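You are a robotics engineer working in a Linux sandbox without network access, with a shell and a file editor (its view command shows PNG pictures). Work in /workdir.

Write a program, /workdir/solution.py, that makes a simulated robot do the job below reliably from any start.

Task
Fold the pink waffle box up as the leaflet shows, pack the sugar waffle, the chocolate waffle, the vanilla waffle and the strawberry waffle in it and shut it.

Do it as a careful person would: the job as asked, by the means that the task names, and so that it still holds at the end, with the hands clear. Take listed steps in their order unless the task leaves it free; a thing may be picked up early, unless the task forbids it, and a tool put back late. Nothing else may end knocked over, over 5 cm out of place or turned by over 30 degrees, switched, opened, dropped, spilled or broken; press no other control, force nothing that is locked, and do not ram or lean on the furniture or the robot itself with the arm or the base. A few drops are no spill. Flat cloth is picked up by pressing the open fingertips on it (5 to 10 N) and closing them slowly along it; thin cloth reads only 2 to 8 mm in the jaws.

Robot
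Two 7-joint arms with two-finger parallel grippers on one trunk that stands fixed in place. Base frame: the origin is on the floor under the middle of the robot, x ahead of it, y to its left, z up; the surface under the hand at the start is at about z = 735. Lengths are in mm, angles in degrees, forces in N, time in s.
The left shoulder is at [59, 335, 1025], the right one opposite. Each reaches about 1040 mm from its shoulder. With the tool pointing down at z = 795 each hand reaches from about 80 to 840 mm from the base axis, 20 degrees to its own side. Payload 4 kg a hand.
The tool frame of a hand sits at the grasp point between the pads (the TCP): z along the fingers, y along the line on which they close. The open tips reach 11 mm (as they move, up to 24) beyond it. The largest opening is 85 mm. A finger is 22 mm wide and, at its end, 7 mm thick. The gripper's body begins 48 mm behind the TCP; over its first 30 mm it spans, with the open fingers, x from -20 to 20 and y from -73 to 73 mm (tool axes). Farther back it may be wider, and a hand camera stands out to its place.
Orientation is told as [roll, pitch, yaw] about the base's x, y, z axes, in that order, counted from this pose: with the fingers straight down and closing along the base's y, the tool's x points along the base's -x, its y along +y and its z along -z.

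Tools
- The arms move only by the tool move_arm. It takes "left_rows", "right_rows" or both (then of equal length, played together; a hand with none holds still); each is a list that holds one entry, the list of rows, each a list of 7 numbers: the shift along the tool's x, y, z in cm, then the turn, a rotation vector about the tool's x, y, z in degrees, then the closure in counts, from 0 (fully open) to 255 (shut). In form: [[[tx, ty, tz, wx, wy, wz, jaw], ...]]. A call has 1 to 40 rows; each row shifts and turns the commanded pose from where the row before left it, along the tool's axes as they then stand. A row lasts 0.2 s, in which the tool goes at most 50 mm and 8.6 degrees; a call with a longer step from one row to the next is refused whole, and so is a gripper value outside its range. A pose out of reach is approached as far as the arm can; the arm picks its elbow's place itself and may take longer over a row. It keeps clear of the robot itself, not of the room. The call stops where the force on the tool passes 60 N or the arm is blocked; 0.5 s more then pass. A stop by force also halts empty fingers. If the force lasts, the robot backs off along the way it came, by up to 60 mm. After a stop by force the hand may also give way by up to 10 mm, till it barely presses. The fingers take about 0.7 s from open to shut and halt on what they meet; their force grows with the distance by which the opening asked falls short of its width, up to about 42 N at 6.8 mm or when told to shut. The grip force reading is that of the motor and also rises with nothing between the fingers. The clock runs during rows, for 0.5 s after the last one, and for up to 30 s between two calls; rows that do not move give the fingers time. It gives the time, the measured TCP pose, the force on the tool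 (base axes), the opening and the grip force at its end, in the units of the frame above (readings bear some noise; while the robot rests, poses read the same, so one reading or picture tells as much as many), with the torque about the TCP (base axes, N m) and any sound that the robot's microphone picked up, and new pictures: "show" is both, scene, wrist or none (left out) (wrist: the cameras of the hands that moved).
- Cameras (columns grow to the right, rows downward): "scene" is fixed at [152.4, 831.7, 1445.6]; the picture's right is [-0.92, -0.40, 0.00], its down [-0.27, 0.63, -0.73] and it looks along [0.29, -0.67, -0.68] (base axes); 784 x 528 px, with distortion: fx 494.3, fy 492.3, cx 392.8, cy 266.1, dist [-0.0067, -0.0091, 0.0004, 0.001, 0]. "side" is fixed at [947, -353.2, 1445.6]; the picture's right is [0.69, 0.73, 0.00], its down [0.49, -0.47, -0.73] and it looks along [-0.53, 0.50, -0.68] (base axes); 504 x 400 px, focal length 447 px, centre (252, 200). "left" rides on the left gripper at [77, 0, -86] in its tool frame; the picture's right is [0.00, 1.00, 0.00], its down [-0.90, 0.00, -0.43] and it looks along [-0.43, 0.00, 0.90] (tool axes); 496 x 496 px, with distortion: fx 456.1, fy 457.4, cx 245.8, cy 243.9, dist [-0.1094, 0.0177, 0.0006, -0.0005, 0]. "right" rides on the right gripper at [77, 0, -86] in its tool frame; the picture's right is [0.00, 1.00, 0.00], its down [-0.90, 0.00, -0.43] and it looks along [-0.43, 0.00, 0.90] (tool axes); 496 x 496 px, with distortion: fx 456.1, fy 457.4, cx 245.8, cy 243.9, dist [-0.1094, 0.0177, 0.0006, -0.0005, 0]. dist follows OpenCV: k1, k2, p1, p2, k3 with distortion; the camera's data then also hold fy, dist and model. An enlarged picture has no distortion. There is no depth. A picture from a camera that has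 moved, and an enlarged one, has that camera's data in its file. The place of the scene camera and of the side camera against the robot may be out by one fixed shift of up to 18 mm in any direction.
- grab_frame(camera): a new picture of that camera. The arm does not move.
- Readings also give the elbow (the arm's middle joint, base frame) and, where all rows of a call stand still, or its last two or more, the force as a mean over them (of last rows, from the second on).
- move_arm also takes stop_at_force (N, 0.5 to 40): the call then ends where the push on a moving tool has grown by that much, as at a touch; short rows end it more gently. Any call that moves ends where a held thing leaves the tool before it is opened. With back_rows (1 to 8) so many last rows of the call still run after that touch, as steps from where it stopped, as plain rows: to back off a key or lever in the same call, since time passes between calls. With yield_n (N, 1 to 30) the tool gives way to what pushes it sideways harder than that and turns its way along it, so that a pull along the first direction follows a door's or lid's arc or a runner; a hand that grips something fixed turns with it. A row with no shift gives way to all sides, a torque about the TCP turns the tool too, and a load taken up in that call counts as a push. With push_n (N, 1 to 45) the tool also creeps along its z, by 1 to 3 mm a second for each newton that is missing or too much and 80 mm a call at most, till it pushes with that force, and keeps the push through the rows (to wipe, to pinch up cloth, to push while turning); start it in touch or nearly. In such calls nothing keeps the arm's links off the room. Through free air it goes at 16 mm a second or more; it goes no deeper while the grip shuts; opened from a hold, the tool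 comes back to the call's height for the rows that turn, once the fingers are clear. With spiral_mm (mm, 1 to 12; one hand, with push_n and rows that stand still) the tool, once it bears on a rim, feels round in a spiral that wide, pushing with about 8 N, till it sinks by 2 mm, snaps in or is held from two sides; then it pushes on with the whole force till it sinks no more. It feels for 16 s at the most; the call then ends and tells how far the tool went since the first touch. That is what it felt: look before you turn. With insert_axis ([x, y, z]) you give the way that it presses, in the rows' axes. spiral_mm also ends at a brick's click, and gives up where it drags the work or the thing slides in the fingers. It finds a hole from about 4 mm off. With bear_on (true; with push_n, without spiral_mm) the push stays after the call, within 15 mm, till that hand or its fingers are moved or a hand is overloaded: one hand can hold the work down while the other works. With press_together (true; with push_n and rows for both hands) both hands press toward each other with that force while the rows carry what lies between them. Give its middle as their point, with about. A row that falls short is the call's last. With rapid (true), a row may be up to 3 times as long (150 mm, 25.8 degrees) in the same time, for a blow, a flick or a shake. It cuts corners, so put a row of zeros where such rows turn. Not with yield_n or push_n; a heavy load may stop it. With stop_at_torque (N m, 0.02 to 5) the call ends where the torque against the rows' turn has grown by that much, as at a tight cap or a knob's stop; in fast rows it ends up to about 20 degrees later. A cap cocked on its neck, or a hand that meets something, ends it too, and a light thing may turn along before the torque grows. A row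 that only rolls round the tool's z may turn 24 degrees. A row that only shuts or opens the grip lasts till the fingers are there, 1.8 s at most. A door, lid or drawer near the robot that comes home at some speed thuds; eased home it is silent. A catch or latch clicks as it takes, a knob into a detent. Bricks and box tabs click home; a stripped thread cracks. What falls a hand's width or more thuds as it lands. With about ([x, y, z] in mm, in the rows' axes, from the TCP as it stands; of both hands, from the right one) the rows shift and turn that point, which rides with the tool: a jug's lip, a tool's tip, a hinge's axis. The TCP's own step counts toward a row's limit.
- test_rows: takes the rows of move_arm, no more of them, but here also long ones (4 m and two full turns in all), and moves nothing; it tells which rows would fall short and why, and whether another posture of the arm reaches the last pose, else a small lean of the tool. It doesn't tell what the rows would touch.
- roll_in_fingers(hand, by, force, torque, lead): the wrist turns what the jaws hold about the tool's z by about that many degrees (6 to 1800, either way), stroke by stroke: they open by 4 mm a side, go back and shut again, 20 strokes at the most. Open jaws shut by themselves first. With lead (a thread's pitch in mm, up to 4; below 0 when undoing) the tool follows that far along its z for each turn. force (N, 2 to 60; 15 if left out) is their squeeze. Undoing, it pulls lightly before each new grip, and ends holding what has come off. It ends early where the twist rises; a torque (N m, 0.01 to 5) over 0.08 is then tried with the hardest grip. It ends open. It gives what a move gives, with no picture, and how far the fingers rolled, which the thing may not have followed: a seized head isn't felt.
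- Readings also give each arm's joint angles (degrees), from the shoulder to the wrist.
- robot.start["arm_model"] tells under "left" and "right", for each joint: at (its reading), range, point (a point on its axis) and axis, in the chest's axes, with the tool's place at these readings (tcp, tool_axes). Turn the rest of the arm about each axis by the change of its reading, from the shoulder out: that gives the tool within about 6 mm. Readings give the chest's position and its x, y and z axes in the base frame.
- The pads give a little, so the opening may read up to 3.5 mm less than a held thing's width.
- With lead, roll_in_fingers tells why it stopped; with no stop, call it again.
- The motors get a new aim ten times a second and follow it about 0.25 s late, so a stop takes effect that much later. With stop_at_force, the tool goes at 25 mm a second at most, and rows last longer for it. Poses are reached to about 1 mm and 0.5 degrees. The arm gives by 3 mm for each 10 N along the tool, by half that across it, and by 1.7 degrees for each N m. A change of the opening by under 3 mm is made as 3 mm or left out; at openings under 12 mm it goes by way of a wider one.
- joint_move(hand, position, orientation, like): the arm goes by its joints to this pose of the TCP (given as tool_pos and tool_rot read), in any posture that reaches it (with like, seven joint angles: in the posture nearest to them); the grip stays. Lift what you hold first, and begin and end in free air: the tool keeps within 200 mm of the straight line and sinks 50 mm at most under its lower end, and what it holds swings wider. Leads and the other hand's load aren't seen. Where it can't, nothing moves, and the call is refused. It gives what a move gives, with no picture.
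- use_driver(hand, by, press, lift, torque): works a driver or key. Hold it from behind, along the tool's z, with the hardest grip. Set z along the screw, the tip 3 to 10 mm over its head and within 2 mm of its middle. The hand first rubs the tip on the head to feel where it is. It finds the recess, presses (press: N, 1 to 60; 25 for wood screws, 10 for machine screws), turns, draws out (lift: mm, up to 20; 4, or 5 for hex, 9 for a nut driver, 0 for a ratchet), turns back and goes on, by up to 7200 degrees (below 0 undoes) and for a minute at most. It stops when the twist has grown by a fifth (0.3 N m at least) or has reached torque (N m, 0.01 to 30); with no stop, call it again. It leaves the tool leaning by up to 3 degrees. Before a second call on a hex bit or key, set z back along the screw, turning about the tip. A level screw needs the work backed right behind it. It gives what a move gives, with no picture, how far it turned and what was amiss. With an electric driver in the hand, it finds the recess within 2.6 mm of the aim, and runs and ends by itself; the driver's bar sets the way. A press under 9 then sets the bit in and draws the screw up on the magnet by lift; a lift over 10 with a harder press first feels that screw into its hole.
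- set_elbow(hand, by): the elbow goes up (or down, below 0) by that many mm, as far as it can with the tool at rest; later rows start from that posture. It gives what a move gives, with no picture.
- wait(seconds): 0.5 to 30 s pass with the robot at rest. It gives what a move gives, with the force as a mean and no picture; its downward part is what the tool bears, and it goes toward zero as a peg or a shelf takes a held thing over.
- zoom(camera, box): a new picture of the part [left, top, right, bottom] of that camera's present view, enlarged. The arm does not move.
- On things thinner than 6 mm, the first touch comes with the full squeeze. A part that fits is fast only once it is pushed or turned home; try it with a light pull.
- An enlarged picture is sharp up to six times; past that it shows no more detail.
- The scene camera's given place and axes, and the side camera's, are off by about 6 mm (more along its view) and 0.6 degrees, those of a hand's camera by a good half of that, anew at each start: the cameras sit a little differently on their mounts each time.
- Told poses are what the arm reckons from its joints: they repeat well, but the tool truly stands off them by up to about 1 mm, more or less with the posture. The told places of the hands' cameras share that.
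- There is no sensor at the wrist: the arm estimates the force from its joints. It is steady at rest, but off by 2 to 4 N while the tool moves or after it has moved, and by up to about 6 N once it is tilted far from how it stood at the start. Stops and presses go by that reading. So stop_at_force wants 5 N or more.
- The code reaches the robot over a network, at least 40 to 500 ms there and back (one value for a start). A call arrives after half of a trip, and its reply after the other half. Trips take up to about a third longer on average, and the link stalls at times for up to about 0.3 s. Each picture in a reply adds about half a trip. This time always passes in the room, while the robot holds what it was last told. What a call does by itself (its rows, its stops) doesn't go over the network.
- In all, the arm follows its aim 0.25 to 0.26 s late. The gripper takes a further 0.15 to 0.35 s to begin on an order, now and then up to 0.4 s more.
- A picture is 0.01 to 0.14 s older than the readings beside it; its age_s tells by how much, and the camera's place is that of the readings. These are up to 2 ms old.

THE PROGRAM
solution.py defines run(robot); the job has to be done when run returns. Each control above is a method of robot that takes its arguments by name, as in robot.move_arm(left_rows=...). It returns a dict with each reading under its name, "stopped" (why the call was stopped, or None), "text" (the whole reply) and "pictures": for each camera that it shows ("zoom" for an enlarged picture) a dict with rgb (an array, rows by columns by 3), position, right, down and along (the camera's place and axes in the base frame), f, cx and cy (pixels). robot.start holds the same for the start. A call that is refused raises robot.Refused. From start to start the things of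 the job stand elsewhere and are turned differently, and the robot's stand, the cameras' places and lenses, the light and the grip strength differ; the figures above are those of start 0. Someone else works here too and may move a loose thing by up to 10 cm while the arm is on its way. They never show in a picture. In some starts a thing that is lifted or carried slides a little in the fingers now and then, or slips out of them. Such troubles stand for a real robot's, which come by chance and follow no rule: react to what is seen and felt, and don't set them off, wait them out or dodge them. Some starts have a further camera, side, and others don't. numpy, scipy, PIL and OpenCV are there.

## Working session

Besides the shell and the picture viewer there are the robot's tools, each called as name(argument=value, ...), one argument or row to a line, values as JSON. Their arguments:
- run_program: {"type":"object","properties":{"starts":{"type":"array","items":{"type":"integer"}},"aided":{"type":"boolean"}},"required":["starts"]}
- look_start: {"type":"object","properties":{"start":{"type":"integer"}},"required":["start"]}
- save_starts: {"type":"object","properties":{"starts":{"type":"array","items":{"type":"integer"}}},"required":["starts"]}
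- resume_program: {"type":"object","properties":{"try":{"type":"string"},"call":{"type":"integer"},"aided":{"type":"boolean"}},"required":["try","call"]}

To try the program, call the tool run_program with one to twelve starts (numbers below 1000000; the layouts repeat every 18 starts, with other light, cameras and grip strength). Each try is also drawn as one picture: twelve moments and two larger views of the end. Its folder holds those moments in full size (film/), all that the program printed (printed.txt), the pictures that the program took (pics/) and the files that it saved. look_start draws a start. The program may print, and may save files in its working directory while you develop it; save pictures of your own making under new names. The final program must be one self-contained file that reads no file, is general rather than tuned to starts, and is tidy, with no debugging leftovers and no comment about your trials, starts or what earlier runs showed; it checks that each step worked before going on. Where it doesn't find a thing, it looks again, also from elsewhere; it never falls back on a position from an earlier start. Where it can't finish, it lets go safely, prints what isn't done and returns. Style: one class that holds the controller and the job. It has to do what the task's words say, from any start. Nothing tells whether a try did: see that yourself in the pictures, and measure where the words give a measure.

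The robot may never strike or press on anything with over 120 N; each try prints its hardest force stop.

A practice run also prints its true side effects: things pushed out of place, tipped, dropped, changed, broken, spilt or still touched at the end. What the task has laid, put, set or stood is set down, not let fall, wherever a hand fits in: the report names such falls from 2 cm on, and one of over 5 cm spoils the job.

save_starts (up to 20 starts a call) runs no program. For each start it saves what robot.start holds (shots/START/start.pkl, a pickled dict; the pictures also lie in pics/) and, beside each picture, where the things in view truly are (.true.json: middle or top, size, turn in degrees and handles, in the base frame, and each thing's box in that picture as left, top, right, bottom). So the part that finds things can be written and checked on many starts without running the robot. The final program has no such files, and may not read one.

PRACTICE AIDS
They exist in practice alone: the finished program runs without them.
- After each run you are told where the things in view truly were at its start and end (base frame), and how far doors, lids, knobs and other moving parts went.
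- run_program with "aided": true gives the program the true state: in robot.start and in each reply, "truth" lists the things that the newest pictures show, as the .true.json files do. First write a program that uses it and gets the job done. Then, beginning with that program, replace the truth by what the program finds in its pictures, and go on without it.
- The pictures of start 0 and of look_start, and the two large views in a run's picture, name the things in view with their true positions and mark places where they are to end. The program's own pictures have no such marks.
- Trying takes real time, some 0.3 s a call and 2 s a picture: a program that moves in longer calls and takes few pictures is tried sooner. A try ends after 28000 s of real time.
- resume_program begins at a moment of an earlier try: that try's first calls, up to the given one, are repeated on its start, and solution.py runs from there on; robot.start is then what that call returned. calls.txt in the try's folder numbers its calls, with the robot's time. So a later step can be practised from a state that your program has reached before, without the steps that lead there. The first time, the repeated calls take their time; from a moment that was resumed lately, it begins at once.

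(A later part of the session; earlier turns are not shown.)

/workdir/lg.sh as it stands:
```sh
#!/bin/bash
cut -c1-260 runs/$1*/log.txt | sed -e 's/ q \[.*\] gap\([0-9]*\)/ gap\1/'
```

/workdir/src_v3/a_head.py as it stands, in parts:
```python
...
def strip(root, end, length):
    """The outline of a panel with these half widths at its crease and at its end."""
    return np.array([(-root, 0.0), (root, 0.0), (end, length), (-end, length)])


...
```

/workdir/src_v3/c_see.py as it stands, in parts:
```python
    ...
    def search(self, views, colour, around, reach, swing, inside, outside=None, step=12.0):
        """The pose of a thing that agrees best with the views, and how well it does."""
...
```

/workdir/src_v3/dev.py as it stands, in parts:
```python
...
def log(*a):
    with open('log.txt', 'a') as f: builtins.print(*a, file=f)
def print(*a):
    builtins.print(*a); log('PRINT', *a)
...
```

run_program(
  starts=[2016,2017,2018,2019,2020,2021,2022,2023,2024],
  aided=true,
)

```text
start 2016: the program ran to its end; ended at 743 s after 448 calls; force stops 0; side effects: none; picture: runs/056_start2016/film.png
truly, at the start (base frame, mm): pink waffle box middle [414.0, 246.0, 736.0], turned -14.0 degrees; sugar waffle middle [491.0, -229.0, 749.0], turned -38.0 degrees; pink waffle box inside top [414.0, 248.0, 737.0], turned -14.0 degrees; chocolate waffle middle [540.0, -171.0, 749.0], turned -43.0 degrees; vanilla waffle middle [404.0, -156.0, 749.0], turned -41.0 degrees; strawberry waffle middle [452.0, -98.0, 749.0], turned -37.0 degrees; waffle tray middle [472.0, -164.0, 741.0], turned -130.0 degrees; pink waffle box back wall middle [441.0, 353.0, 736.0], turned to -0.0 degrees (shut 90.0, open 0.0); pink waffle box right side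 middle [541.0, 214.0, 736.0], turned to 0.0 degrees (shut 90.0, open 0.0); pink waffle box right back ear middle [567.0, 320.0, 736.0], turned to 0.0 degrees (shut 90.0, open 0.0); pink waffle box front wall middle [387.0, 140.0, 736.0], turned to -0.0 degrees (shut 90.0, open 0.0); pink waffle box right front ear middle [513.0, 106.0, 736.0], turned to -0.0 degrees (shut 90.0, open 0.0); pink waffle box wall top middle [380.0, 113.0, 736.0], turned to -0.0 degrees (shut 90.0, open 0.0); pink waffle box left side middle [287.0, 278.0, 736.0], turned to 0.0 degrees (shut 90.0, open 0.0); pink waffle box lid middle [467.0, 455.0, 736.0], turned to 0.0 degrees (shut 90.0, open 0.0); pink waffle box left back ear middle [314.0, 384.0, 736.0], turned to 0.0 degrees (shut 90.0, open 0.0)
truly, at the end (base frame, mm): pink waffle box middle [478.0, 120.0, 736.0], turned -2.0 degrees; pink waffle box inside top [478.0, 121.0, 737.0], turned -2.0 degrees; pink waffle box wall top middle [475.0, 37.0, 785.0], turned to 83.9 degrees (shut 90.0, open 0.0); pink waffle box front wall middle [475.0, 34.0, 761.0], turned to 89.4 degrees (shut 90.0, open 0.0); pink waffle box inner wall middle [475.0, 40.0, 762.0], turned to 95.2 degrees (shut 90.0, open 0.0); pink waffle box lid flap middle [475.0, 44.0, 758.0], turned to 85.1 degrees (shut 90.0, open 0.0); pink waffle box lid middle [478.0, 126.0, 782.0], turned to 94.7 degrees (shut 90.0, open 0.0); pink waffle box right lid wing middle [581.0, 120.0, 762.0], turned to 88.9 degrees (shut 90.0, open 0.0); pink waffle box left lid wing middle [376.0, 127.0, 762.0], turned to 90.4 degrees (shut 90.0, open 0.0); pink waffle box back wall middle [481.0, 207.0, 761.0], turned to 87.6 degrees (shut 90.0, open 0.0); pink waffle box right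 side middle [584.0, 116.0, 761.0], turned to 90.1 degrees (shut 90.0, open 0.0); pink waffle box left side middle [372.0, 124.0, 761.0], turned to 89.6 degrees (shut 90.0, open 0.0); waffle tray middle [472.0, -164.0, 741.0], turned -130.0 degrees; waffle box leaflet middle [789.0, 128.0, 868.0], turned -86.0 degrees
truly, parts that move: pink waffle box back wall turns from 90 (shut) to 0 (open) degrees: -0 at the start, -0 to 90.5 on the way, 87.6 at the end; pink waffle box right side turns from 90 (shut) to 0 (open) degrees: 0 at the start, 0 to 138.4 on the way, 90.1 at the end; pink waffle box right back ear turns from 90 (shut) to 0 (open) degrees: 0 at the start, -5.3 to 148.5 on the way, 89.5 at the end; pink waffle box front wall turns from 90 (shut) to 0 (open) degrees: -0 at the start, -0 to 90.6 on the way, 89.4 at the end; pink waffle box right front ear turns from 90 (shut) to 0 (open) degrees: -0 at the start, -5.3 to 145.8 on the way, 89.6 at the end; pink waffle box wall top turns from 90 (shut) to 0 (open) degrees: -0 at the start, -0 to 99.7 on the way, 83.9 at the end; pink waffle box left side turns from 90 (shut) to 0 (open) degrees: 0 at the start, 0 to 139.4 on the way, 89.6 at the end; pink waffle box lid turns from 90 (shut) to 0 (open) degrees: 0 at the start, -0.8 to 94.7 on the way, 94.7 at the end
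ALL DONE, clicks 2

start 2017: the program ran to its end; ended at 774 s after 447 calls; force stops 0; side effects: none; picture: runs/056_start2017/film.png
truly, at the start (base frame, mm): pink waffle box middle [380.0, 149.0, 736.0], turned -6.0 degrees; sugar waffle middle [392.0, -152.0, 749.0], turned 135.0 degrees; pink waffle box inside top [380.0, 150.0, 737.0], turned -6.0 degrees; chocolate waffle middle [336.0, -204.0, 749.0], turned 130.0 degrees; vanilla waffle middle [470.0, -235.0, 749.0], turned 132.0 degrees; strawberry waffle middle [415.0, -287.0, 749.0], turned 136.0 degrees; pink waffle box right side middle [510.0, 136.0, 736.0], turned to 0.0 degrees (shut 90.0, open 0.0); waffle box leaflet middle [738.0, 118.0, 868.0], turned -92.0 degrees; pink waffle box right back ear middle [521.0, 244.0, 736.0], turned to 0.0 degrees (shut 90.0, open 0.0); pink waffle box right front ear middle [498.0, 24.0, 736.0], turned to -0.0 degrees (shut 90.0, open 0.0); pink waffle box back wall middle [391.0, 258.0, 736.0], turned to -0.0 degrees (shut 90.0, open 0.0); pink waffle box front wall middle [368.0, 39.0, 736.0], turned to -0.0 degrees (shut 90.0, open 0.0); pink waffle box wall top middle [366.0, 13.0, 736.0], turned to -0.0 degrees (shut 90.0, open 0.0); waffle tray middle [403.0, -219.0, 741.0], turned 43.0 degrees; pink waffle box right lid wing middle [523.0, 354.0, 736.0], turned to 0.0 degrees (shut 90.0, open 0.0); pink waffle box inner wall middle [363.0, -14.0, 736.0], turned to -0.0 degrees (shut 90.0, open 0.0)
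truly, at the end (base frame, mm): pink waffle box middle [490.0, 48.0, 736.0], turned 1.0 degrees; pink waffle box inside top [490.0, 50.0, 737.0], turned 1.0 degrees; pink waffle box wall top middle [491.0, -35.0, 785.0], turned to 82.9 degrees (shut 90.0, open 0.0); pink waffle box front wall middle [491.0, -38.0, 761.0], turned to 89.5 degrees (shut 90.0, open 0.0); pink waffle box inner wall middle [491.0, -32.0, 762.0], turned to 96.2 degrees (shut 90.0, open 0.0); pink waffle box lid flap middle [491.0, -28.0, 758.0], turned to 85.1 degrees (shut 90.0, open 0.0); pink waffle box lid middle [490.0, 54.0, 782.0], turned to 94.7 degrees (shut 90.0, open 0.0); pink waffle box right lid wing middle [592.0, 53.0, 762.0], turned to 89.7 degrees (shut 90.0, open 0.0); pink waffle box left lid wing middle [388.0, 50.0, 762.0], turned to 90.0 degrees (shut 90.0, open 0.0); pink waffle box right side middle [596.0, 49.0, 761.0], turned to 90.0 degrees (shut 90.0, open 0.0); pink waffle box left side middle [383.0, 47.0, 761.0], turned to 89.6 degrees (shut 90.0, open 0.0); pink waffle box back wall middle [489.0, 135.0, 761.0], turned to 87.6 degrees (shut 90.0, open 0.0); waffle tray middle [403.0, -219.0, 741.0], turned 43.0 degrees; waffle box leaflet middle [738.0, 118.0, 868.0], turned -92.0 degrees
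truly, parts that move: pink waffle box right side turns from 90 (shut) to 0 (open) degrees: 0 at the start, 0 to 139.2 on the way, 90 at the end; pink waffle box right back ear turns from 90 (shut) to 0 (open) degrees: 0 at the start, -7 to 147.6 on the way, 89.4 at the end; pink waffle box right front ear turns from 90 (shut) to 0 (open) degrees: -0 at the start, -7 to 147.6 on the way, 89.6 at the end; pink waffle box back wall turns from 90 (shut) to 0 (open) degrees: -0 at the start, -0 to 90.6 on the way, 87.6 at the end; pink waffle box front wall turns from 90 (shut) to 0 (open) degrees: -0 at the start, -0 to 90.3 on the way, 89.5 at the end; pink waffle box wall top turns from 90 (shut) to 0 (open) degrees: -0 at the start, -0 to 98.3 on the way, 82.9 at the end; pink waffle box right lid wing turns from 90 (shut) to 0 (open) degrees: 0 at the start, 0 to 152.6 on the way, 89.7 at the end; pink waffle box inner wall turns from 90 (shut) to 0 (open) degrees: -0 at the start, -0 to 107.9 on the way, 96.2 at the end
ALL DONE, clicks 2

start 2018: the program ran to its end; ended at 820 s after 495 calls; force stops 0; side effects: none; picture: runs/056_start2018/film.png
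truly, at the start (base frame, mm): pink waffle box middle [400.0, 254.0, 736.0], turned 9.0 degrees; sugar waffle middle [447.0, -116.0, 749.0], turned 158.0 degrees; pink waffle box inside top [400.0, 255.0, 737.0], turned 9.0 degrees; chocolate waffle middle [416.0, -185.0, 749.0], turned 153.0 degrees; vanilla waffle middle [551.0, -162.0, 749.0], turned 155.0 degrees; strawberry waffle middle [520.0, -232.0, 749.0], turned 159.0 degrees; waffle tray middle [483.0, -174.0, 741.0], turned 66.0 degrees; pink waffle box right side middle [529.0, 274.0, 736.0], turned to 0.0 degrees (shut 90.0, open 0.0); pink waffle box right front ear middle [546.0, 164.0, 736.0], turned to -0.0 degrees (shut 90.0, open 0.0); pink waffle box front wall middle [417.0, 145.0, 736.0], turned to -0.0 degrees (shut 90.0, open 0.0); pink waffle box wall top middle [422.0, 118.0, 736.0], turned to -0.0 degrees (shut 90.0, open 0.0); pink waffle box inner wall middle [426.0, 92.0, 736.0], turned to -0.0 degrees (shut 90.0, open 0.0); pink waffle box right back ear middle [511.0, 382.0, 736.0], turned to 0.0 degrees (shut 90.0, open 0.0); pink waffle box back wall middle [383.0, 362.0, 736.0], turned to -0.0 degrees (shut 90.0, open 0.0); waffle box leaflet middle [783.0, 182.0, 868.0], turned -90.0 degrees; pink waffle box left side middle [271.0, 233.0, 736.0], turned to 0.0 degrees (shut 90.0, open 0.0)
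truly, at the end (base frame, mm): pink waffle box inside top [488.0, 78.0, 737.0], turned 0.0 degrees; pink waffle box wall top middle [488.0, -6.0, 785.0], turned to 83.8 degrees (shut 90.0, open 0.0); pink waffle box front wall middle [488.0, -9.0, 761.0], turned to 89.4 degrees (shut 90.0, open 0.0); pink waffle box inner wall middle [488.0, -3.0, 762.0], turned to 95.3 degrees (shut 90.0, open 0.0); pink waffle box lid flap middle [488.0, 1.0, 759.0], turned to 85.5 degrees (shut 90.0, open 0.0); pink waffle box lid middle [488.0, 83.0, 782.0], turned to 94.3 degrees (shut 90.0, open 0.0); pink waffle box left lid wing middle [386.0, 80.0, 763.0], turned to 90.8 degrees (shut 90.0, open 0.0); pink waffle box right lid wing middle [591.0, 81.0, 763.0], turned to 88.5 degrees (shut 90.0, open 0.0); pink waffle box left side middle [381.0, 77.0, 761.0], turned to 89.5 degrees (shut 90.0, open 0.0); pink waffle box right side middle [594.0, 77.0, 761.0], turned to 90.2 degrees (shut 90.0, open 0.0); waffle tray middle [483.0, -174.0, 741.0], turned 66.0 degrees; pink waffle box back wall middle [488.0, 164.0, 761.0], turned to 87.6 degrees (shut 90.0, open 0.0); pink waffle box left back ear middle [408.0, 160.0, 761.0], turned to 89.5 degrees (shut 90.0, open 0.0); waffle box leaflet middle [783.0, 182.0, 868.0], turned -90.0 degrees
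truly, parts that move: pink waffle box right side turns from 90 (shut) to 0 (open) degrees: 0 at the start, 0 to 139.1 on the way, 90.2 at the end; pink waffle box right front ear turns from 90 (shut) to 0 (open) degrees: -0 at the start, -6.9 to 145.5 on the way, 89.6 at the end; pink waffle box front wall turns from 90 (shut) to 0 (open) degrees: -0 at the start, -0 to 90.7 on the way, 89.4 at the end; pink waffle box wall top turns from 90 (shut) to 0 (open) degrees: -0 at the start, -0 to 99.9 on the way, 83.8 at the end; pink waffle box inner wall turns from 90 (shut) to 0 (open) degrees: -0 at the start, -0 to 107.4 on the way, 95.3 at the end; pink waffle box right back ear turns from 90 (shut) to 0 (open) degrees: 0 at the start, -6.9 to 148.1 on the way, 89.5 at the end; pink waffle box back wall turns from 90 (shut) to 0 (open) degrees: -0 at the start, -0 to 90.5 on the way, 87.6 at the end; pink waffle box left side turns from 90 (shut) to 0 (open) degrees: 0 at the start, 0 to 139.9 on the way, 89.5 at the end
ALL DONE, clicks 2

start 2019: the program ran to its end; ended at 825 s after 484 calls; force stops 0; side effects: none; picture: runs/056_start2019/film.png
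truly, at the start (base frame, mm): pink waffle box middle [447.0, 351.0, 736.0], turned 9.0 degrees; sugar waffle middle [344.0, -9.0, 749.0], turned 174.0 degrees; pink waffle box inside top [447.0, 352.0, 737.0], turned 9.0 degrees; chocolate waffle middle [333.0, -84.0, 749.0], turned 169.0 degrees; vanilla waffle middle [457.0, -24.0, 749.0], turned 171.0 degrees; strawberry waffle middle [446.0, -100.0, 749.0], turned 175.0 degrees; waffle tray middle [395.0, -54.0, 741.0], turned 82.0 degrees; pink waffle box front wall middle [464.0, 242.0, 736.0], turned to -0.0 degrees (shut 90.0, open 0.0); pink waffle box wall top middle [468.0, 215.0, 736.0], turned to -0.0 degrees (shut 90.0, open 0.0); pink waffle box right side middle [576.0, 371.0, 736.0], turned to 0.0 degrees (shut 90.0, open 0.0); pink waffle box right front ear middle [593.0, 260.0, 736.0], turned to -0.0 degrees (shut 90.0, open 0.0); pink waffle box inner wall middle [472.0, 189.0, 736.0], turned to -0.0 degrees (shut 90.0, open 0.0); pink waffle box back wall middle [430.0, 460.0, 736.0], turned to -0.0 degrees (shut 90.0, open 0.0); pink waffle box right back ear middle [559.0, 479.0, 736.0], turned to 0.0 degrees (shut 90.0, open 0.0); pink waffle box left side middle [318.0, 331.0, 736.0], turned to 0.0 degrees (shut 90.0, open 0.0); waffle box leaflet middle [792.0, 296.0, 868.0], turned -91.0 degrees
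truly, at the end (base frame, mm): pink waffle box middle [467.0, 141.0, 736.0], turned -3.0 degrees; pink waffle box inside top [467.0, 142.0, 737.0], turned -3.0 degrees; pink waffle box wall top middle [463.0, 58.0, 785.0], turned to 84.1 degrees (shut 90.0, open 0.0); pink waffle box front wall middle [462.0, 55.0, 761.0], turned to 89.4 degrees (shut 90.0, open 0.0); pink waffle box inner wall middle [463.0, 61.0, 762.0], turned to 95.0 degrees (shut 90.0, open 0.0); pink waffle box lid flap middle [463.0, 65.0, 758.0], turned to 85.1 degrees (shut 90.0, open 0.0); pink waffle box lid middle [467.0, 147.0, 782.0], turned to 94.7 degrees (shut 90.0, open 0.0); waffle tray middle [395.0, -54.0, 741.0], turned 82.0 degrees; pink waffle box right lid wing middle [570.0, 139.0, 762.0], turned to 88.9 degrees (shut 90.0, open 0.0); pink waffle box left lid wing middle [365.0, 150.0, 762.0], turned to 90.6 degrees (shut 90.0, open 0.0); pink waffle box right side middle [573.0, 135.0, 761.0], turned to 89.9 degrees (shut 90.0, open 0.0); pink waffle box left side middle [361.0, 147.0, 761.0], turned to 89.6 degrees (shut 90.0, open 0.0); pink waffle box back wall middle [472.0, 227.0, 761.0], turned to 87.6 degrees (shut 90.0, open 0.0); waffle box leaflet middle [792.0, 296.0, 868.0], turned -91.0 degrees
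truly, parts that move: pink waffle box front wall turns from 90 (shut) to 0 (open) degrees: -0 at the start, -0 to 90.6 on the way, 89.4 at the end; pink waffle box wall top turns from 90 (shut) to 0 (open) degrees: -0 at the start, -0 to 100.1 on the way, 84.1 at the end; pink waffle box right side turns from 90 (shut) to 0 (open) degrees: 0 at the start, 0 to 138.3 on the way, 89.9 at the end; pink waffle box right front ear turns from 90 (shut) to 0 (open) degrees: -0 at the start, -5.1 to 146.6 on the way, 89.6 at the end; pink waffle box inner wall turns from 90 (shut) to 0 (open) degrees: -0 at the start, -0 to 108.2 on the way, 95 at the end; pink waffle box back wall turns from 90 (shut) to 0 (open) degrees: -0 at the start, -0 to 90.5 on the way, 87.6 at the end; pink waffle box right back ear turns from 90 (shut) to 0 (open) degrees: 0 at the start, -5.1 to 147.6 on the way, 89.4 at the end; pink waffle box left side turns from 90 (shut) to 0 (open) degrees: 0 at the start, 0 to 139.4 on the way, 89.6 at the end
Trying again: the waffle is not where it should be.
ALL DONE, clicks 2

start 2020: the program ran to its end; ended at 724 s after 447 calls; force stops 0; side effects: none; picture: runs/056_start2020/film.png
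truly, at the start (base frame, mm): pink waffle box middle [415.0, 73.0, 736.0], turned -7.0 degrees; sugar waffle middle [476.0, -308.0, 749.0], turned 18.0 degrees; pink waffle box inside top [416.0, 74.0, 737.0], turned -7.0 degrees; chocolate waffle middle [455.0, -235.0, 749.0], turned 13.0 degrees; vanilla waffle middle [367.0, -339.0, 749.0], turned 15.0 degrees; strawberry waffle middle [346.0, -266.0, 749.0], turned 19.0 degrees; pink waffle box front wall middle [402.0, -36.0, 736.0], turned to -0.0 degrees (shut 90.0, open 0.0); pink waffle box wall top middle [399.0, -63.0, 736.0], turned to -0.0 degrees (shut 90.0, open 0.0); pink waffle box inner wall middle [395.0, -90.0, 736.0], turned to -0.0 degrees (shut 90.0, open 0.0); pink waffle box left front ear middle [272.0, -22.0, 736.0], turned to -0.0 degrees (shut 90.0, open 0.0); pink waffle box left side middle [286.0, 89.0, 736.0], turned to 0.0 degrees (shut 90.0, open 0.0); waffle tray middle [411.0, -287.0, 741.0], turned -74.0 degrees; pink waffle box right front ear middle [531.0, -54.0, 736.0], turned to -0.0 degrees (shut 90.0, open 0.0); pink waffle box right side middle [545.0, 57.0, 736.0], turned to 0.0 degrees (shut 90.0, open 0.0); pink waffle box back wall middle [429.0, 182.0, 736.0], turned to -0.0 degrees (shut 90.0, open 0.0); pink waffle box left back ear middle [299.0, 197.0, 736.0], turned to 0.0 degrees (shut 90.0, open 0.0)
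truly, at the end (base frame, mm): pink waffle box inside top [490.0, 41.0, 737.0], turned 0.0 degrees; pink waffle box wall top middle [491.0, -43.0, 785.0], turned to 82.7 degrees (shut 90.0, open 0.0); pink waffle box front wall middle [491.0, -46.0, 761.0], turned to 89.5 degrees (shut 90.0, open 0.0); pink waffle box inner wall middle [491.0, -40.0, 762.0], turned to 96.4 degrees (shut 90.0, open 0.0); pink waffle box lid flap middle [491.0, -36.0, 758.0], turned to 85.1 degrees (shut 90.0, open 0.0); pink waffle box lid middle [490.0, 46.0, 782.0], turned to 94.7 degrees (shut 90.0, open 0.0); pink waffle box left lid wing middle [388.0, 43.0, 762.0], turned to 90.3 degrees (shut 90.0, open 0.0); pink waffle box right lid wing middle [593.0, 44.0, 762.0], turned to 89.0 degrees (shut 90.0, open 0.0); pink waffle box left side middle [384.0, 39.0, 761.0], turned to 89.6 degrees (shut 90.0, open 0.0); pink waffle box right side middle [597.0, 40.0, 761.0], turned to 90.0 degrees (shut 90.0, open 0.0); pink waffle box back wall middle [490.0, 126.0, 761.0], turned to 87.6 degrees (shut 90.0, open 0.0); waffle box leaflet middle [733.0, 135.0, 868.0], turned -93.0 degrees; waffle tray middle [411.0, -287.0, 741.0], turned -74.0 degrees
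truly, parts that move: pink waffle box front wall turns from 90 (shut) to 0 (open) degrees: -0 at the start, -0 to 90.8 on the way, 89.5 at the end; pink waffle box wall top turns from 90 (shut) to 0 (open) degrees: -0 at the start, -0 to 99.6 on the way, 82.7 at the end; pink waffle box inner wall turns from 90 (shut) to 0 (open) degrees: -0 at the start, -0 to 107.5 on the way, 96.4 at the end; pink waffle box left front ear turns from 90 (shut) to 0 (open) degrees: -0 at the start, -6.8 to 146.9 on the way, 89.6 at the end; pink waffle box left side turns from 90 (shut) to 0 (open) degrees: 0 at the start, 0 to 139.1 on the way, 89.6 at the end; pink waffle box right front ear turns from 90 (shut) to 0 (open) degrees: -0 at the start, -4.9 to 148.1 on the way, 89.6 at the end; pink waffle box right side turns from 90 (shut) to 0 (open) degrees: 0 at the start, 0 to 138.2 on the way, 90 at the end; pink waffle box back wall turns from 90 (shut) to 0 (open) degrees: -0 at the start, -0 to 90.6 on the way, 87.6 at the end
ALL DONE, clicks 2

start 2021: the program ran to its end; ended at 762 s after 476 calls; force stops 0; side effects: none; picture: runs/056_start2021/film.png
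truly, at the start (base frame, mm): pink waffle box middle [349.0, 253.0, 736.0], turned -7.0 degrees; sugar waffle middle [437.0, -159.0, 749.0], turned 56.0 degrees; pink waffle box inside top [350.0, 255.0, 737.0], turned -7.0 degrees; chocolate waffle middle [376.0, -114.0, 749.0], turned 51.0 degrees; vanilla waffle middle [369.0, -251.0, 749.0], turned 53.0 degrees; strawberry waffle middle [308.0, -206.0, 749.0], turned 57.0 degrees; waffle tray middle [372.0, -182.0, 741.0], turned -36.0 degrees; pink waffle box right side middle [479.0, 237.0, 736.0], turned to 0.0 degrees (shut 90.0, open 0.0); pink waffle box right front ear middle [465.0, 126.0, 736.0], turned to -0.0 degrees (shut 90.0, open 0.0); pink waffle box right back ear middle [492.0, 345.0, 736.0], turned to 0.0 degrees (shut 90.0, open 0.0); waffle box leaflet middle [739.0, 102.0, 868.0], turned -87.0 degrees; pink waffle box front wall middle [335.0, 144.0, 736.0], turned to -0.0 degrees (shut 90.0, open 0.0); pink waffle box wall top middle [332.0, 117.0, 736.0], turned to -0.0 degrees (shut 90.0, open 0.0); pink waffle box back wall middle [363.0, 362.0, 736.0], turned to -0.0 degrees (shut 90.0, open 0.0); pink waffle box inner wall middle [329.0, 91.0, 736.0], turned to -0.0 degrees (shut 90.0, open 0.0); pink waffle box right lid wing middle [497.0, 455.0, 736.0], turned to 0.0 degrees (shut 90.0, open 0.0)
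truly, at the end (base frame, mm): pink waffle box inside top [492.0, 81.0, 737.0], turned 0.0 degrees; pink waffle box wall top middle [493.0, -3.0, 785.0], turned to 83.1 degrees (shut 90.0, open 0.0); pink waffle box front wall middle [493.0, -6.0, 761.0], turned to 89.5 degrees (shut 90.0, open 0.0); pink waffle box inner wall middle [493.0, 0.0, 762.0], turned to 96.0 degrees (shut 90.0, open 0.0); pink waffle box lid flap middle [493.0, 4.0, 758.0], turned to 85.1 degrees (shut 90.0, open 0.0); pink waffle box lid middle [492.0, 86.0, 782.0], turned to 94.7 degrees (shut 90.0, open 0.0); pink waffle box right lid wing middle [594.0, 84.0, 762.0], turned to 90.0 degrees (shut 90.0, open 0.0); pink waffle box right side middle [598.0, 81.0, 761.0], turned to 89.8 degrees (shut 90.0, open 0.0); pink waffle box left lid wing middle [390.0, 83.0, 762.0], turned to 89.9 degrees (shut 90.0, open 0.0); pink waffle box left side middle [386.0, 79.0, 761.0], turned to 89.6 degrees (shut 90.0, open 0.0); pink waffle box back wall middle [491.0, 166.0, 761.0], turned to 87.6 degrees (shut 90.0, open 0.0); waffle tray middle [372.0, -182.0, 741.0], turned -36.0 degrees; waffle box leaflet middle [739.0, 102.0, 868.0], turned -87.0 degrees
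truly, parts that move: pink waffle box right side turns from 90 (shut) to 0 (open) degrees: 0 at the start, 0 to 138.7 on the way, 89.8 at the end; pink waffle box right front ear turns from 90 (shut) to 0 (open) degrees: -0 at the start, -6 to 145.9 on the way, 89.6 at the end; pink waffle box right back ear turns from 90 (shut) to 0 (open) degrees: 0 at the start, -5.9 to 149.3 on the way, 89.4 at the end; pink waffle box front wall turns from 90 (shut) to 0 (open) degrees: -0 at the start, -0 to 90.5 on the way, 89.5 at the end; pink waffle box wall top turns from 90 (shut) to 0 (open) degrees: -0 at the start, -0 to 99.4 on the way, 83.1 at the end; pink waffle box back wall turns from 90 (shut) to 0 (open) degrees: -0 at the start, -0.1 to 90.6 on the way, 87.6 at the end; pink waffle box inner wall turns from 90 (shut) to 0 (open) degrees: -0 at the start, -0 to 107.6 on the way, 96 at the end; pink waffle box right lid wing turns from 90 (shut) to 0 (open) degrees: 0 at the start, 0 to 153.3 on the way, 90 at the end
ALL DONE, clicks 2

start 2022: the program ran to its end; ended at 920 s after 453 calls; force stops 0; side effects: none; picture: runs/056_start2022/film.png
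truly, at the start (base frame, mm): pink waffle box middle [450.0, 194.0, 736.0], turned -23.0 degrees; sugar waffle middle [549.0, -71.0, 749.0], turned 112.0 degrees; pink waffle box inside top [450.0, 195.0, 737.0], turned -23.0 degrees; chocolate waffle middle [478.0, -97.0, 749.0], turned 107.0 degrees; vanilla waffle middle [589.0, -178.0, 749.0], turned 109.0 degrees; strawberry waffle middle [518.0, -204.0, 749.0], turned 113.0 degrees; pink waffle box right side middle [570.0, 143.0, 736.0], turned to 0.0 degrees (shut 90.0, open 0.0); waffle tray middle [533.0, -138.0, 741.0], turned 20.0 degrees; pink waffle box right back ear middle [613.0, 243.0, 736.0], turned to 0.0 degrees (shut 90.0, open 0.0); pink waffle box back wall middle [493.0, 295.0, 736.0], turned to -0.0 degrees (shut 90.0, open 0.0); pink waffle box right front ear middle [526.0, 40.0, 736.0], turned to -0.0 degrees (shut 90.0, open 0.0); pink waffle box front wall middle [407.0, 92.0, 736.0], turned to -0.0 degrees (shut 90.0, open 0.0); pink waffle box wall top middle [396.0, 67.0, 736.0], turned to -0.0 degrees (shut 90.0, open 0.0); pink waffle box inner wall middle [386.0, 43.0, 736.0], turned to 0.0 degrees (shut 90.0, open 0.0); pink waffle box left side middle [330.0, 245.0, 736.0], turned to 0.0 degrees (shut 90.0, open 0.0); pink waffle box right lid wing middle [647.0, 348.0, 736.0], turned to 0.0 degrees (shut 90.0, open 0.0)
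truly, at the end (base frame, mm): pink waffle box middle [476.0, 122.0, 736.0], turned -3.0 degrees; pink waffle box inside top [476.0, 123.0, 737.0], turned -3.0 degrees; pink waffle box wall top middle [471.0, 39.0, 785.0], turned to 83.2 degrees (shut 90.0, open 0.0); pink waffle box front wall middle [471.0, 36.0, 761.0], turned to 89.5 degrees (shut 90.0, open 0.0); pink waffle box inner wall middle [472.0, 42.0, 762.0], turned to 95.9 degrees (shut 90.0, open 0.0); pink waffle box lid flap middle [472.0, 46.0, 758.0], turned to 85.1 degrees (shut 90.0, open 0.0); pink waffle box lid middle [476.0, 128.0, 782.0], turned to 94.7 degrees (shut 90.0, open 0.0); pink waffle box left lid wing middle [374.0, 130.0, 762.0], turned to 90.9 degrees (shut 90.0, open 0.0); pink waffle box right lid wing middle [578.0, 120.0, 762.0], turned to 88.9 degrees (shut 90.0, open 0.0); pink waffle box left side middle [369.0, 127.0, 761.0], turned to 89.6 degrees (shut 90.0, open 0.0); pink waffle box back wall middle [480.0, 208.0, 761.0], turned to 87.6 degrees (shut 90.0, open 0.0); pink waffle box right side middle [582.0, 116.0, 761.0], turned to 90.1 degrees (shut 90.0, open 0.0); waffle tray middle [533.0, -138.0, 741.0], turned 20.0 degrees; waffle box leaflet middle [830.0, 238.0, 868.0], turned -94.0 degrees
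truly, parts that move: pink waffle box right side turns from 90 (shut) to 0 (open) degrees: 0 at the start, 0 to 138.4 on the way, 90.1 at the end; pink waffle box right back ear turns from 90 (shut) to 0 (open) degrees: 0 at the start, -5.5 to 147.8 on the way, 89.5 at the end; pink waffle box back wall turns from 90 (shut) to 0 (open) degrees: -0 at the start, -0 to 90.5 on the way, 87.6 at the end; pink waffle box right front ear turns from 90 (shut) to 0 (open) degrees: -0 at the start, -5.5 to 145.8 on the way, 89.6 at the end; pink waffle box front wall turns from 90 (shut) to 0 (open) degrees: -0 at the start, -0 to 90.6 on the way, 89.5 at the end; pink waffle box wall top turns from 90 (shut) to 0 (open) degrees: -0 at the start, -0 to 99.7 on the way, 83.2 at the end; pink waffle box inner wall turns from 90 (shut) to 0 (open) degrees: 0 at the start, 0 to 107.7 on the way, 95.9 at the end; pink waffle box left side turns from 90 (shut) to 0 (open) degrees: 0 at the start, 0 to 139.4 on the way, 89.6 at the end
ALL DONE, clicks 2

start 2023: the program ran to its end; ended at 722 s after 445 calls; force stops 0; side effects: none; picture: runs/056_start2023/film.png
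truly, at the start (base frame, mm): pink waffle box middle [417.0, 228.0, 736.0], turned 9.0 degrees; sugar waffle middle [411.0, -136.0, 749.0], turned 164.0 degrees; pink waffle box inside top [417.0, 229.0, 737.0], turned 9.0 degrees; chocolate waffle middle [388.0, -208.0, 749.0], turned 159.0 degrees; vanilla waffle middle [520.0, -170.0, 749.0], turned 161.0 degrees; strawberry waffle middle [497.0, -242.0, 749.0], turned 165.0 degrees; waffle tray middle [454.0, -189.0, 741.0], turned 72.0 degrees; pink waffle box front wall middle [434.0, 119.0, 736.0], turned to -0.0 degrees (shut 90.0, open 0.0); pink waffle box wall top middle [438.0, 92.0, 736.0], turned to -0.0 degrees (shut 90.0, open 0.0); pink waffle box inner wall middle [442.0, 66.0, 736.0], turned to -0.0 degrees (shut 90.0, open 0.0); pink waffle box right front ear middle [563.0, 137.0, 736.0], turned to -0.0 degrees (shut 90.0, open 0.0); pink waffle box left front ear middle [305.0, 97.0, 736.0], turned to -0.0 degrees (shut 90.0, open 0.0); pink waffle box right side middle [546.0, 247.0, 736.0], turned to 0.0 degrees (shut 90.0, open 0.0); pink waffle box left side middle [288.0, 208.0, 736.0], turned to 0.0 degrees (shut 90.0, open 0.0); pink waffle box back wall middle [400.0, 336.0, 736.0], turned to -0.0 degrees (shut 90.0, open 0.0); pink waffle box right back ear middle [529.0, 355.0, 736.0], turned to 0.0 degrees (shut 90.0, open 0.0)
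truly, at the end (base frame, mm): pink waffle box inside top [479.0, 46.0, 737.0], turned 0.0 degrees; pink waffle box wall top middle [479.0, -39.0, 785.0], turned to 83.3 degrees (shut 90.0, open 0.0); pink waffle box front wall middle [479.0, -42.0, 761.0], turned to 89.5 degrees (shut 90.0, open 0.0); pink waffle box inner wall middle [479.0, -36.0, 762.0], turned to 95.8 degrees (shut 90.0, open 0.0); pink waffle box lid flap middle [479.0, -31.0, 758.0], turned to 85.1 degrees (shut 90.0, open 0.0); pink waffle box lid middle [479.0, 50.0, 782.0], turned to 94.7 degrees (shut 90.0, open 0.0); waffle tray middle [454.0, -189.0, 741.0], turned 72.0 degrees; pink waffle box left lid wing middle [377.0, 47.0, 762.0], turned to 91.6 degrees (shut 90.0, open 0.0); pink waffle box right lid wing middle [581.0, 49.0, 762.0], turned to 90.3 degrees (shut 90.0, open 0.0); pink waffle box left side middle [372.0, 43.0, 761.0], turned to 89.6 degrees (shut 90.0, open 0.0); pink waffle box right side middle [585.0, 45.0, 761.0], turned to 90.0 degrees (shut 90.0, open 0.0); pink waffle box back wall middle [478.0, 131.0, 761.0], turned to 87.6 degrees (shut 90.0, open 0.0); waffle box leaflet middle [794.0, 197.0, 868.0], turned -77.0 degrees
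truly, parts that move: pink waffle box front wall turns from 90 (shut) to 0 (open) degrees: -0 at the start, -0 to 90.3 on the way, 89.5 at the end; pink waffle box wall top turns from 90 (shut) to 0 (open) degrees: -0 at the start, -0.2 to 97.6 on the way, 83.3 at the end; pink waffle box inner wall turns from 90 (shut) to 0 (open) degrees: -0 at the start, -0.1 to 107.4 on the way, 95.8 at the end; pink waffle box right front ear turns from 90 (shut) to 0 (open) degrees: -0 at the start, -9.6 to 144.9 on the way, 89.6 at the end; pink waffle box left front ear turns from 90 (shut) to 0 (open) degrees: -0 at the start, -9.2 to 146.3 on the way, 89.6 at the end; pink waffle box right side turns from 90 (shut) to 0 (open) degrees: 0 at the start, 0 to 140.5 on the way, 90 at the end; pink waffle box left side turns from 90 (shut) to 0 (open) degrees: 0 at the start, 0 to 140.2 on the way, 89.6 at the end; pink waffle box back wall turns from 90 (shut) to 0 (open) degrees: -0 at the start, -0 to 90.5 on the way, 87.6 at the end
ALL DONE, clicks 2

start 2024: the program ran to its end; ended at 830 s after 472 calls; force stops 0; side effects: none; picture: runs/056_start2024/film.png
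truly, at the start (base frame, mm): pink waffle box middle [407.0, 234.0, 736.0], turned -18.0 degrees; sugar waffle middle [494.0, -220.0, 749.0], turned -43.0 degrees; pink waffle box inside top [408.0, 236.0, 737.0], turned -18.0 degrees; chocolate waffle middle [548.0, -166.0, 749.0], turned -48.0 degrees; vanilla waffle middle [413.0, -140.0, 749.0], turned -46.0 degrees; strawberry waffle middle [467.0, -85.0, 749.0], turned -42.0 degrees; pink waffle box right side middle [531.0, 193.0, 736.0], turned to 0.0 degrees (shut 90.0, open 0.0); pink waffle box right back ear middle [565.0, 297.0, 736.0], turned to 0.0 degrees (shut 90.0, open 0.0); pink waffle box back wall middle [442.0, 339.0, 736.0], turned to -0.0 degrees (shut 90.0, open 0.0); pink waffle box right front ear middle [496.0, 87.0, 736.0], turned to -0.0 degrees (shut 90.0, open 0.0); pink waffle box front wall middle [373.0, 130.0, 736.0], turned to -0.0 degrees (shut 90.0, open 0.0); pink waffle box wall top middle [364.0, 104.0, 736.0], turned to -0.0 degrees (shut 90.0, open 0.0); pink waffle box right lid wing middle [591.0, 404.0, 736.0], turned to 0.0 degrees (shut 90.0, open 0.0); pink waffle box inner wall middle [356.0, 79.0, 736.0], turned to -0.0 degrees (shut 90.0, open 0.0); waffle tray middle [481.0, -153.0, 741.0], turned -135.0 degrees; pink waffle box lid middle [475.0, 439.0, 736.0], turned to 0.0 degrees (shut 90.0, open 0.0)
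truly, at the end (base frame, mm): pink waffle box middle [478.0, 108.0, 736.0], turned -3.0 degrees; pink waffle box inside top [478.0, 110.0, 737.0], turned -3.0 degrees; pink waffle box wall top middle [474.0, 25.0, 785.0], turned to 83.2 degrees (shut 90.0, open 0.0); pink waffle box front wall middle [473.0, 23.0, 761.0], turned to 89.5 degrees (shut 90.0, open 0.0); pink waffle box inner wall middle [474.0, 29.0, 762.0], turned to 95.9 degrees (shut 90.0, open 0.0); pink waffle box lid flap middle [474.0, 33.0, 758.0], turned to 85.1 degrees (shut 90.0, open 0.0); pink waffle box lid middle [478.0, 115.0, 782.0], turned to 94.7 degrees (shut 90.0, open 0.0); pink waffle box left lid wing middle [376.0, 117.0, 762.0], turned to 90.9 degrees (shut 90.0, open 0.0); pink waffle box right lid wing middle [580.0, 107.0, 762.0], turned to 89.2 degrees (shut 90.0, open 0.0); pink waffle box left side middle [372.0, 114.0, 761.0], turned to 89.6 degrees (shut 90.0, open 0.0); pink waffle box right side middle [584.0, 103.0, 761.0], turned to 89.8 degrees (shut 90.0, open 0.0); pink waffle box back wall middle [482.0, 195.0, 761.0], turned to 87.6 degrees (shut 90.0, open 0.0); waffle tray middle [480.0, -153.0, 741.0], turned -135.0 degrees; waffle box leaflet middle [787.0, 79.0, 868.0], turned -96.0 degrees
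truly, parts that move: pink waffle box right side turns from 90 (shut) to 0 (open) degrees: 0 at the start, 0 to 138.7 on the way, 89.8 at the end; pink waffle box right back ear turns from 90 (shut) to 0 (open) degrees: 0 at the start, -5.9 to 146.8 on the way, 89.4 at the end; pink waffle box back wall turns from 90 (shut) to 0 (open) degrees: -0 at the start, -0 to 90.5 on the way, 87.6 at the end; pink waffle box right front ear turns from 90 (shut) to 0 (open) degrees: -0 at the start, -5.9 to 147.3 on the way, 89.6 at the end; pink waffle box front wall turns from 90 (shut) to 0 (open) degrees: -0 at the start, -0 to 90.5 on the way, 89.5 at the end; pink waffle box wall top turns from 90 (shut) to 0 (open) degrees: -0 at the start, -0 to 99.6 on the way, 83.2 at the end; pink waffle box right lid wing turns from 90 (shut) to 0 (open) degrees: 0 at the start, 0 to 151.8 on the way, 89.2 at the end; pink waffle box inner wall turns from 90 (shut) to 0 (open) degrees: -0 at the start, -0 to 108 on the way, 95.9 at the end
Trying again: a waffle has slipped out of the fingers.
ALL DONE, clicks 2
```

```bash
cd /workdir && cat > stat.py <<'E'
import sys,glob,re,numpy as np
for run in sorted(glob.glob(f'runs/{sys.argv[1]}_*')):
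    L=open(run+'/log.txt').read().split('\n'); step='survey'; gap={}; F={}; mar={}; err={}; odd=[]; tilt=[]; q={}
    for l in L:
        if l.startswith('STEP'):
            step=l[5:l.index(' box')]; mar[step]=float(l.split('[')[-1][:-1])
        if l.startswith('#'):
            gap[step]=min(gap.get(step,999),int(re.search(r'gap(\d+)',l)[1]))
            F[step]=max(F.get(step,0),np.linalg.norm(np.array(re.search(r'F \[(.*?)\]',l)[1].split(),float)))
            if 'STOP' in l: odd.append(step+': '+l.split()[0]+l[l.index('STOP')+4:][:70])
        if l.startswith('=='):
            m=re.search(r'err \[(.*?)\]',l)
            if m: err[step]=max(err.get(step,0),np.linalg.norm(np.array(m[1].split(),float)[:2]))
            if 'ok=False' in l: odd.append(l[:150])
            tilt+=re.findall(r'(?:floor|lid)=(\S+)',l)
        if l.startswith('     >') or 'Trying' in l or 'thud' in l: odd.append(step+': '+l.strip()[:90])
    mn=lambda d:f'{min(d,key=d.get)} {min(d.values()):.0f}'; mx=lambda d:f'{max(d,key=d.get)} {max(d.values()):.1f}'
    print(run[-4:],'gap',mn(gap),'| bw gap',gap.get('back wall'),'| margin',mn(mar),'| F',mx(F),f"bw {F.get('back wall',0):.0f} up {F.get('setting upright',0):.0f}",'| err',mx(err),'| drags',sum(l.startswith('DRAG') for l in L),'|',*tilt[:1],*tilt[-3:])
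    for o in odd: print('      ',o)
E
mv stat.py st_.py; python3 st_.py 056
```

```text
2016 gap near wall 127 | bw gap 232 | margin near wall 18 | F front wall 35.5 bw 8 up 4 | err flap 1.8 | drags 2 | 39/39.2 37/36.6 0/0.0 88/94.7
       lid: #433 stopped in row 1 (left hand): the held thing left the tool; the comma
2017 gap near wall 128 | bw gap 247 | margin front ears 16 | F front wall 35.6 bw 10 up 4 | err flap 3.5 | drags 2 | 39/39.2 37/36.6 0/0.0 88/94.7
2018 gap near wall 126 | bw gap 241 | margin near wing 20 | F front wall 35.6 bw 7 up 4 | err flap 3.3 | drags 2 | 29/28.7 39/38.3 0/0.0 88/94.3
2019 gap near wall 126 | bw gap 220 | margin near wall 7 | F front wall 32.5 bw 5 up 5 | err flap 1.7 | drags 3 | 39/39.2 37/36.6 0/0.0 93/94.7
       packing: PRINT Trying again: the waffle is not where it should be.
       lid: #468 stopped in row 1 (left hand): the held thing left the tool; the comma
       lid: #475 stopped in row 3 (left hand): the held thing left the tool; the comma
2020 gap near wall 128 | bw gap 247 | margin far wing 12 | F front wall 37.1 bw 12 up 4 | err setting upright 2.7 | drags 2 | 40/39.2 38/36.6 0/0.0 88/94.7
       lid: #430 stopped in row 1 (left hand): the held thing left the tool; the comma
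2021 gap near wall 127 | bw gap 232 | margin far wing 4 | F front wall 33.7 bw 8 up 4 | err near wing 1.9 | drags 4 | 39/39.2 37/36.6 0/0.0 93/94.7
       front wall: #177 stopped in row 10 (right hand): the held thing left the tool; the com
2022 gap near wall 126 | bw gap 222 | margin near wall 9 | F front wall 33.6 bw 11 up 3 | err flap 2.9 | drags 2 | 39/39.2 37/36.6 0/0.0 93/94.7
       near wall: #80 stopped in row 6 (right hand): the held thing left the tool; the comm
       == #330 packing ok=False box [472.9 121.7  -2.9] err [-2.  -0.  -0.3] len 2715 wood [ 0 30  0  0] rim=89/83.2 iwa=90/95.9 cpu0.6
       packing: #346 stopped in row 1 (right hand): the held thing left the tool; the comm
       packing: #347 stopped in row 1 (right hand): the held thing left the tool; the comm
2023 gap near wall 125 | bw gap 230 | margin near wing 16 | F front wall 35.0 bw 13 up 4 | err lid 3.8 | drags 2 | 39/38.3 37/36.6 0/0.0 93/94.7
       front wall: #161 stopped in row 10 (right hand): the held thing left the tool; the com
       lid: #430 stopped in row 1 (left hand): the held thing left the tool; the comma
2024 gap near wall 124 | bw gap 219 | margin near wall 18 | F front wall 34.0 bw 5 up 5 | err flap 2.4 | drags 2 | 38/37.5 36/35.8 0/0.0 93/94.7
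       packing: #390 stopped in row 4 (right hand): the held thing left the tool; the comm
       packing: PRINT Trying again: a waffle has slipped out of the fingers.
```

```bash
cd /workdir && ./lg.sh 056_start2018 | awk '/STEP back wall/,/STEP near wing/' | cut -c1-170; ./lg.sh 056_start2018 | awk '/STEP lid/,0' | tail -8 | cut -c1-170
```

```text
STEP back wall box [481.6 219.8  -0.3] margin [66.1]
#174 296s r tip [ -19.7 -342.6  226.1] lag [-0.3 -1.5  0.3] att [-90   0 -35] F [-0.8 -0.3  0. ] w85.2 g0.2 gap658 
#175 302s l tip [106.   53.6  77.1] lag [ 0.4  1.  -0.2] att [-90   0 -43] F [-2.8  0.1  1.5] w30.0 g0.0 gap250 
== #179 back wall ok=True box [481.8 220.6  -0.4] err [-0.9  1.3 -0.2] len 3335 wood [0 0 0 0] rim=89/83.8 iwa=90/95.3 cpu0.6
#180 304s l tip [106.7  54.1  18.8] lag [-0.6 -0.  -0.3] att [-90   0 -43] F [-2.1 -1.3  1.9] w30.0 g0.1 gap241 
#181 306s l tip [105.4  54.2  18.1] lag [ 0.6  0.4 -0.2] att [-90   0 -43] F [-2.7 -0.3  0.8] w2.4 g19.5 gap241 
#182 310s l tip [106.   74.5  33.6] lag [ 0.1  1.  -3.1] att [-90   0   2] F [-2.7 -0.   4.8] w2.4 g19.2 gap504 
#184 314s l tip [106.9 101.3  32.1] lag [-0.9  1.  -4.8] att [-90   0  49] F [-1.5  0.7  6.4] w2.4 g19.1 gap646 
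#186 326s l tip [105.9  72.3  34. ] lag [ 0.1  0.8 -0.3] att [-90   0  -2] F [-2.4  0.8  1. ] w2.4 g18.7 gap481 
#188 330s l tip [106.   72.6 110.3] lag [ 0.   0.5 -0.8] att [-90   0  -2] F [-0.   1.6  1.7] w30.0 g0.0 gap488 
#189 335s l tip [  0.1 225.5 241.4] lag [-0.   0.1 -0.9] att [89  0 25] F [-1.9 -2.9  0.9] w85.2 g0.1 gap659 
#190 338s r tip [   0.7 -112.6  225. ] lag [-0.8 -1.5  1.4] att [-90   0 -35] F [-0.9 -0.4 -0.5] w85.2 g0.0 gap448 
== #194 back wall ok=True box [480.5 221.8  -0.5] err [-1.5  0.3 -0.5] len 4540 wood [0 0 0 0] floor=29/28.7 rim=89/83.8 iwa=90/95.3 bwa=0/0.8 cpu1.0
@@ MARK back wall call 194 clock 337.7
#195 344s r tip [  -9.5 -340.6  180.1] lag [-0.2 -1.3  1.3] att [-90   0 -35] F [-1.4 -0.  -0.6] w85.2 g0.0 gap660 
DRAG ['left', 106.3, 72.0, 270.0, 34.0] [480.5 221.8  -0.5] -> [488.  74.   0.]
#196 350s l tip [109.8  70.8 114.6] lag [ 0.5  1.2 -0.2] att [-90   0   0] F [-3.1 -0.2 -0.1] w45.2 g0.0 gap489 
== #200 far wing ok=True box [480.7 221.4  -0.5] err [-1.3 -0.1 -0.5] len 3190 wood [0 0 0 0] rim=89/83.8 iwa=90/95.3 cpu0.6
#201 352s l tip [109.8  71.6  36.7] lag [ 0.2  0.9 -0.2] att [-90   0   0] F [-1.   0.8  0.8] w45.2 g0.0 gap489 
#202 354s l tip [106.   71.6  34.1] lag [ 0.1  1.  -0.2] att [-90   0   0] F [-1.  -0.  -0.7] w2.4 g19.2 gap488 
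#203 359s l tip [106.   71.6  36.7] lag [ 0.1  0.9 -0.2] att [-90   0   0] F [-1.3  1.7 -0.6] w44.8 g0.0 gap350 
#204 365s l tip [ -0.9 224.7 240.6] lag [ 0.9  0.8 -0.1] att [90  0 25] F [-2.7  0.9  0.5] w84.8 g0.1 gap532 
#205 366s r tip [   0.8 -112.4  225.5] lag [-0.8 -1.7  0.9] att [-90   0 -35] F [-1.7 -0.4 -0.3] w85.2 g0.0 gap447 
== #209 far wing ok=True box [486.2  75.2  -0.4] err [-1.8 -0.3 -0.4] len 4125 wood [0 0 0 0] rim=89/83.8 iwa=90/95.3 cpu0.6
STEP far wing box [486.2  75.2  -0.4] margin [20.9]
#210 372s l tip [174.7 228.4  75.9] lag [ 0.4  0.6 -0.4] att [0 0 0] F [-0.2 -0.1  1.1] w54.8 g0.0 gap441 
#211 374s r tip [-62.  220.9 125.1] lag [-0.  -1.9  1.8] att [-90   0 -36] F [-0.7  0.2  0.6] w85.2 g0.1 gap247 
== #215 far wing ok=True box [486.1  75.4  -0.4] err [-1.9 -0.1 -0.4] len 2995 wood [0 0 0 0]  cpu0.6
#216 377s r tip [-62.2 220.1  11. ] lag [ 0.2 -1.3  0.5] att [-90   0 -36] F [-1.2 -0.2  0.6] w85.2 g0.0 gap262 
#217 378s r tip [-61.3 221.1   8.3] lag [-0.7 -2.2  3.2] att [-90   0 -37] F [ -5.7 -11.1  28.9] w86.0 g1.1 gap262 
#218 380s r tip [-61.9 220.8   8.6] lag [-3.3 -9.5  3. ] att [-90   0 -38] F [-2.8  0.7 31. ] w86.0 g0.8 gap265 
== #222 far wing ok=True box [486.1  74.7  -0.4] err [-1.9 -0.8 -0.4] len 2470 wood [0 0 0 0] rim=89/83.8 cpu0.6
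#223 382s l tip [160.9 227.7   6.5] lag [ 0.7  1.4 -1.6] att [5 0 1] F [-1.5  1.7  1.1] w54.8 g0.1 gap236 
#224 384s l tip [160.7 227.6   0.7] lag [ 0.9  1.5 -5.8] att [5 0 1] F [-3.9  0.5  1.6] w54.8 g0.0 gap235 touch
#225 386s l tip [156.4 229.3   2.5] lag [-8.4 -0.3 -2.2] att [ 4 -1  1] F [12.6  1.4  0.3] w54.8 g0.1 gap230 
#226 386s l tip [156.6 229.3   2.1] lag [-5.1 -0.3 -1.8] att [ 4 -1  1] F [7.4 1.  1. ] w54.8 g0.2 gap231 
#227 393s l tip [ 93.  229.3  15.8] lag [-1.6 -0.4 -3.2] att [0 0 0] F [-1.8  1.7  6.7] w55.2 g0.6 gap176 
#229 404s l tip [131.7 229.5  50.5] lag [-0.7 -0.5  0.3] att [0 0 0] F [-1.4 -0.3  1.2] w54.8 g0.1 gap220 
#230 405s r tip [-62.9 221.   26.1] lag [ 0.7 -1.5 30.7] att [-90   0 -36] F [-1.2 -0.4 -0.3] w85.2 g0.0 gap215 
#231 408s r tip [   0.3 -114.7  227.1] lag [-0.3  0.7 -0.7] att [-90   0 -35] F [-0.4 -0.6  0.8] w85.2 g0.0 gap429 
#232 413s l tip [  1.3 226.8 240. ] lag [-1.4 -1.2  0.5] att [90  0 25] F [-2.9 -0.5  2. ] w84.8 g0.0 gap452 
== #236 far wing ok=True box [486.2  75.4  -0.3] err [-1.8 -0.1 -0.3] len 3705 wood [0 0 0 0] floor=29/28.7 rim=89/83.8 iwa=90/95.3 bwa=0/? fwi=87/89.0 cpu1.3
@@ MARK far wing call 236 clock 412.7
STEP near wing box [486.2  75.4  -0.3] margin [20.1]
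#486 803s r tip [  -0.6 -154.7   86. ] lag [ 0.5 -0.   0.4] att [-90   0 -28] F [-0.1  0.1 -1. ] w85.2 g0.2 gap328 
#487 805s l tip [-0.2 54.1 27.3] lag [ 0.2  0.6 -1.5] att [180   0  33] F [-0.4 -0.6  1.6] w77.2 g1.8 gap329 
#489 814s l tip [ 0.7 64.2 46.4] lag [-0.7  0.4 -0.8] att [180   0  33] F [-1.6 -0.9  0.3] w76.4 g0.1 gap337 
#490 817s l tip [ -0.9 226.  240.6] lag [ 1.  -0.4 -0.1] att [90  0 25] F [-3.6  1.4 -0.9] w85.2 g0.1 gap505 
#491 819s r tip [   0.3 -114.4  226.9] lag [-0.3  0.4 -0.5] att [-90   0 -35] F [-0.7  0.3 -1.9] w85.2 g0.0 gap451 
== #495 lid ok=True box [486.5  77.4  -0.3] err [-1.5  0.6 -0.3] len 3505 wood [7 0 2 0] nbe=82/89.5 rim=89/83.8 iwa=90/95.3 bwa=89/87.6 lid=88/94.3 cpu0.9
@@ MARK lid call 495 clock 819.1
PRINT ALL DONE, clicks 2
```

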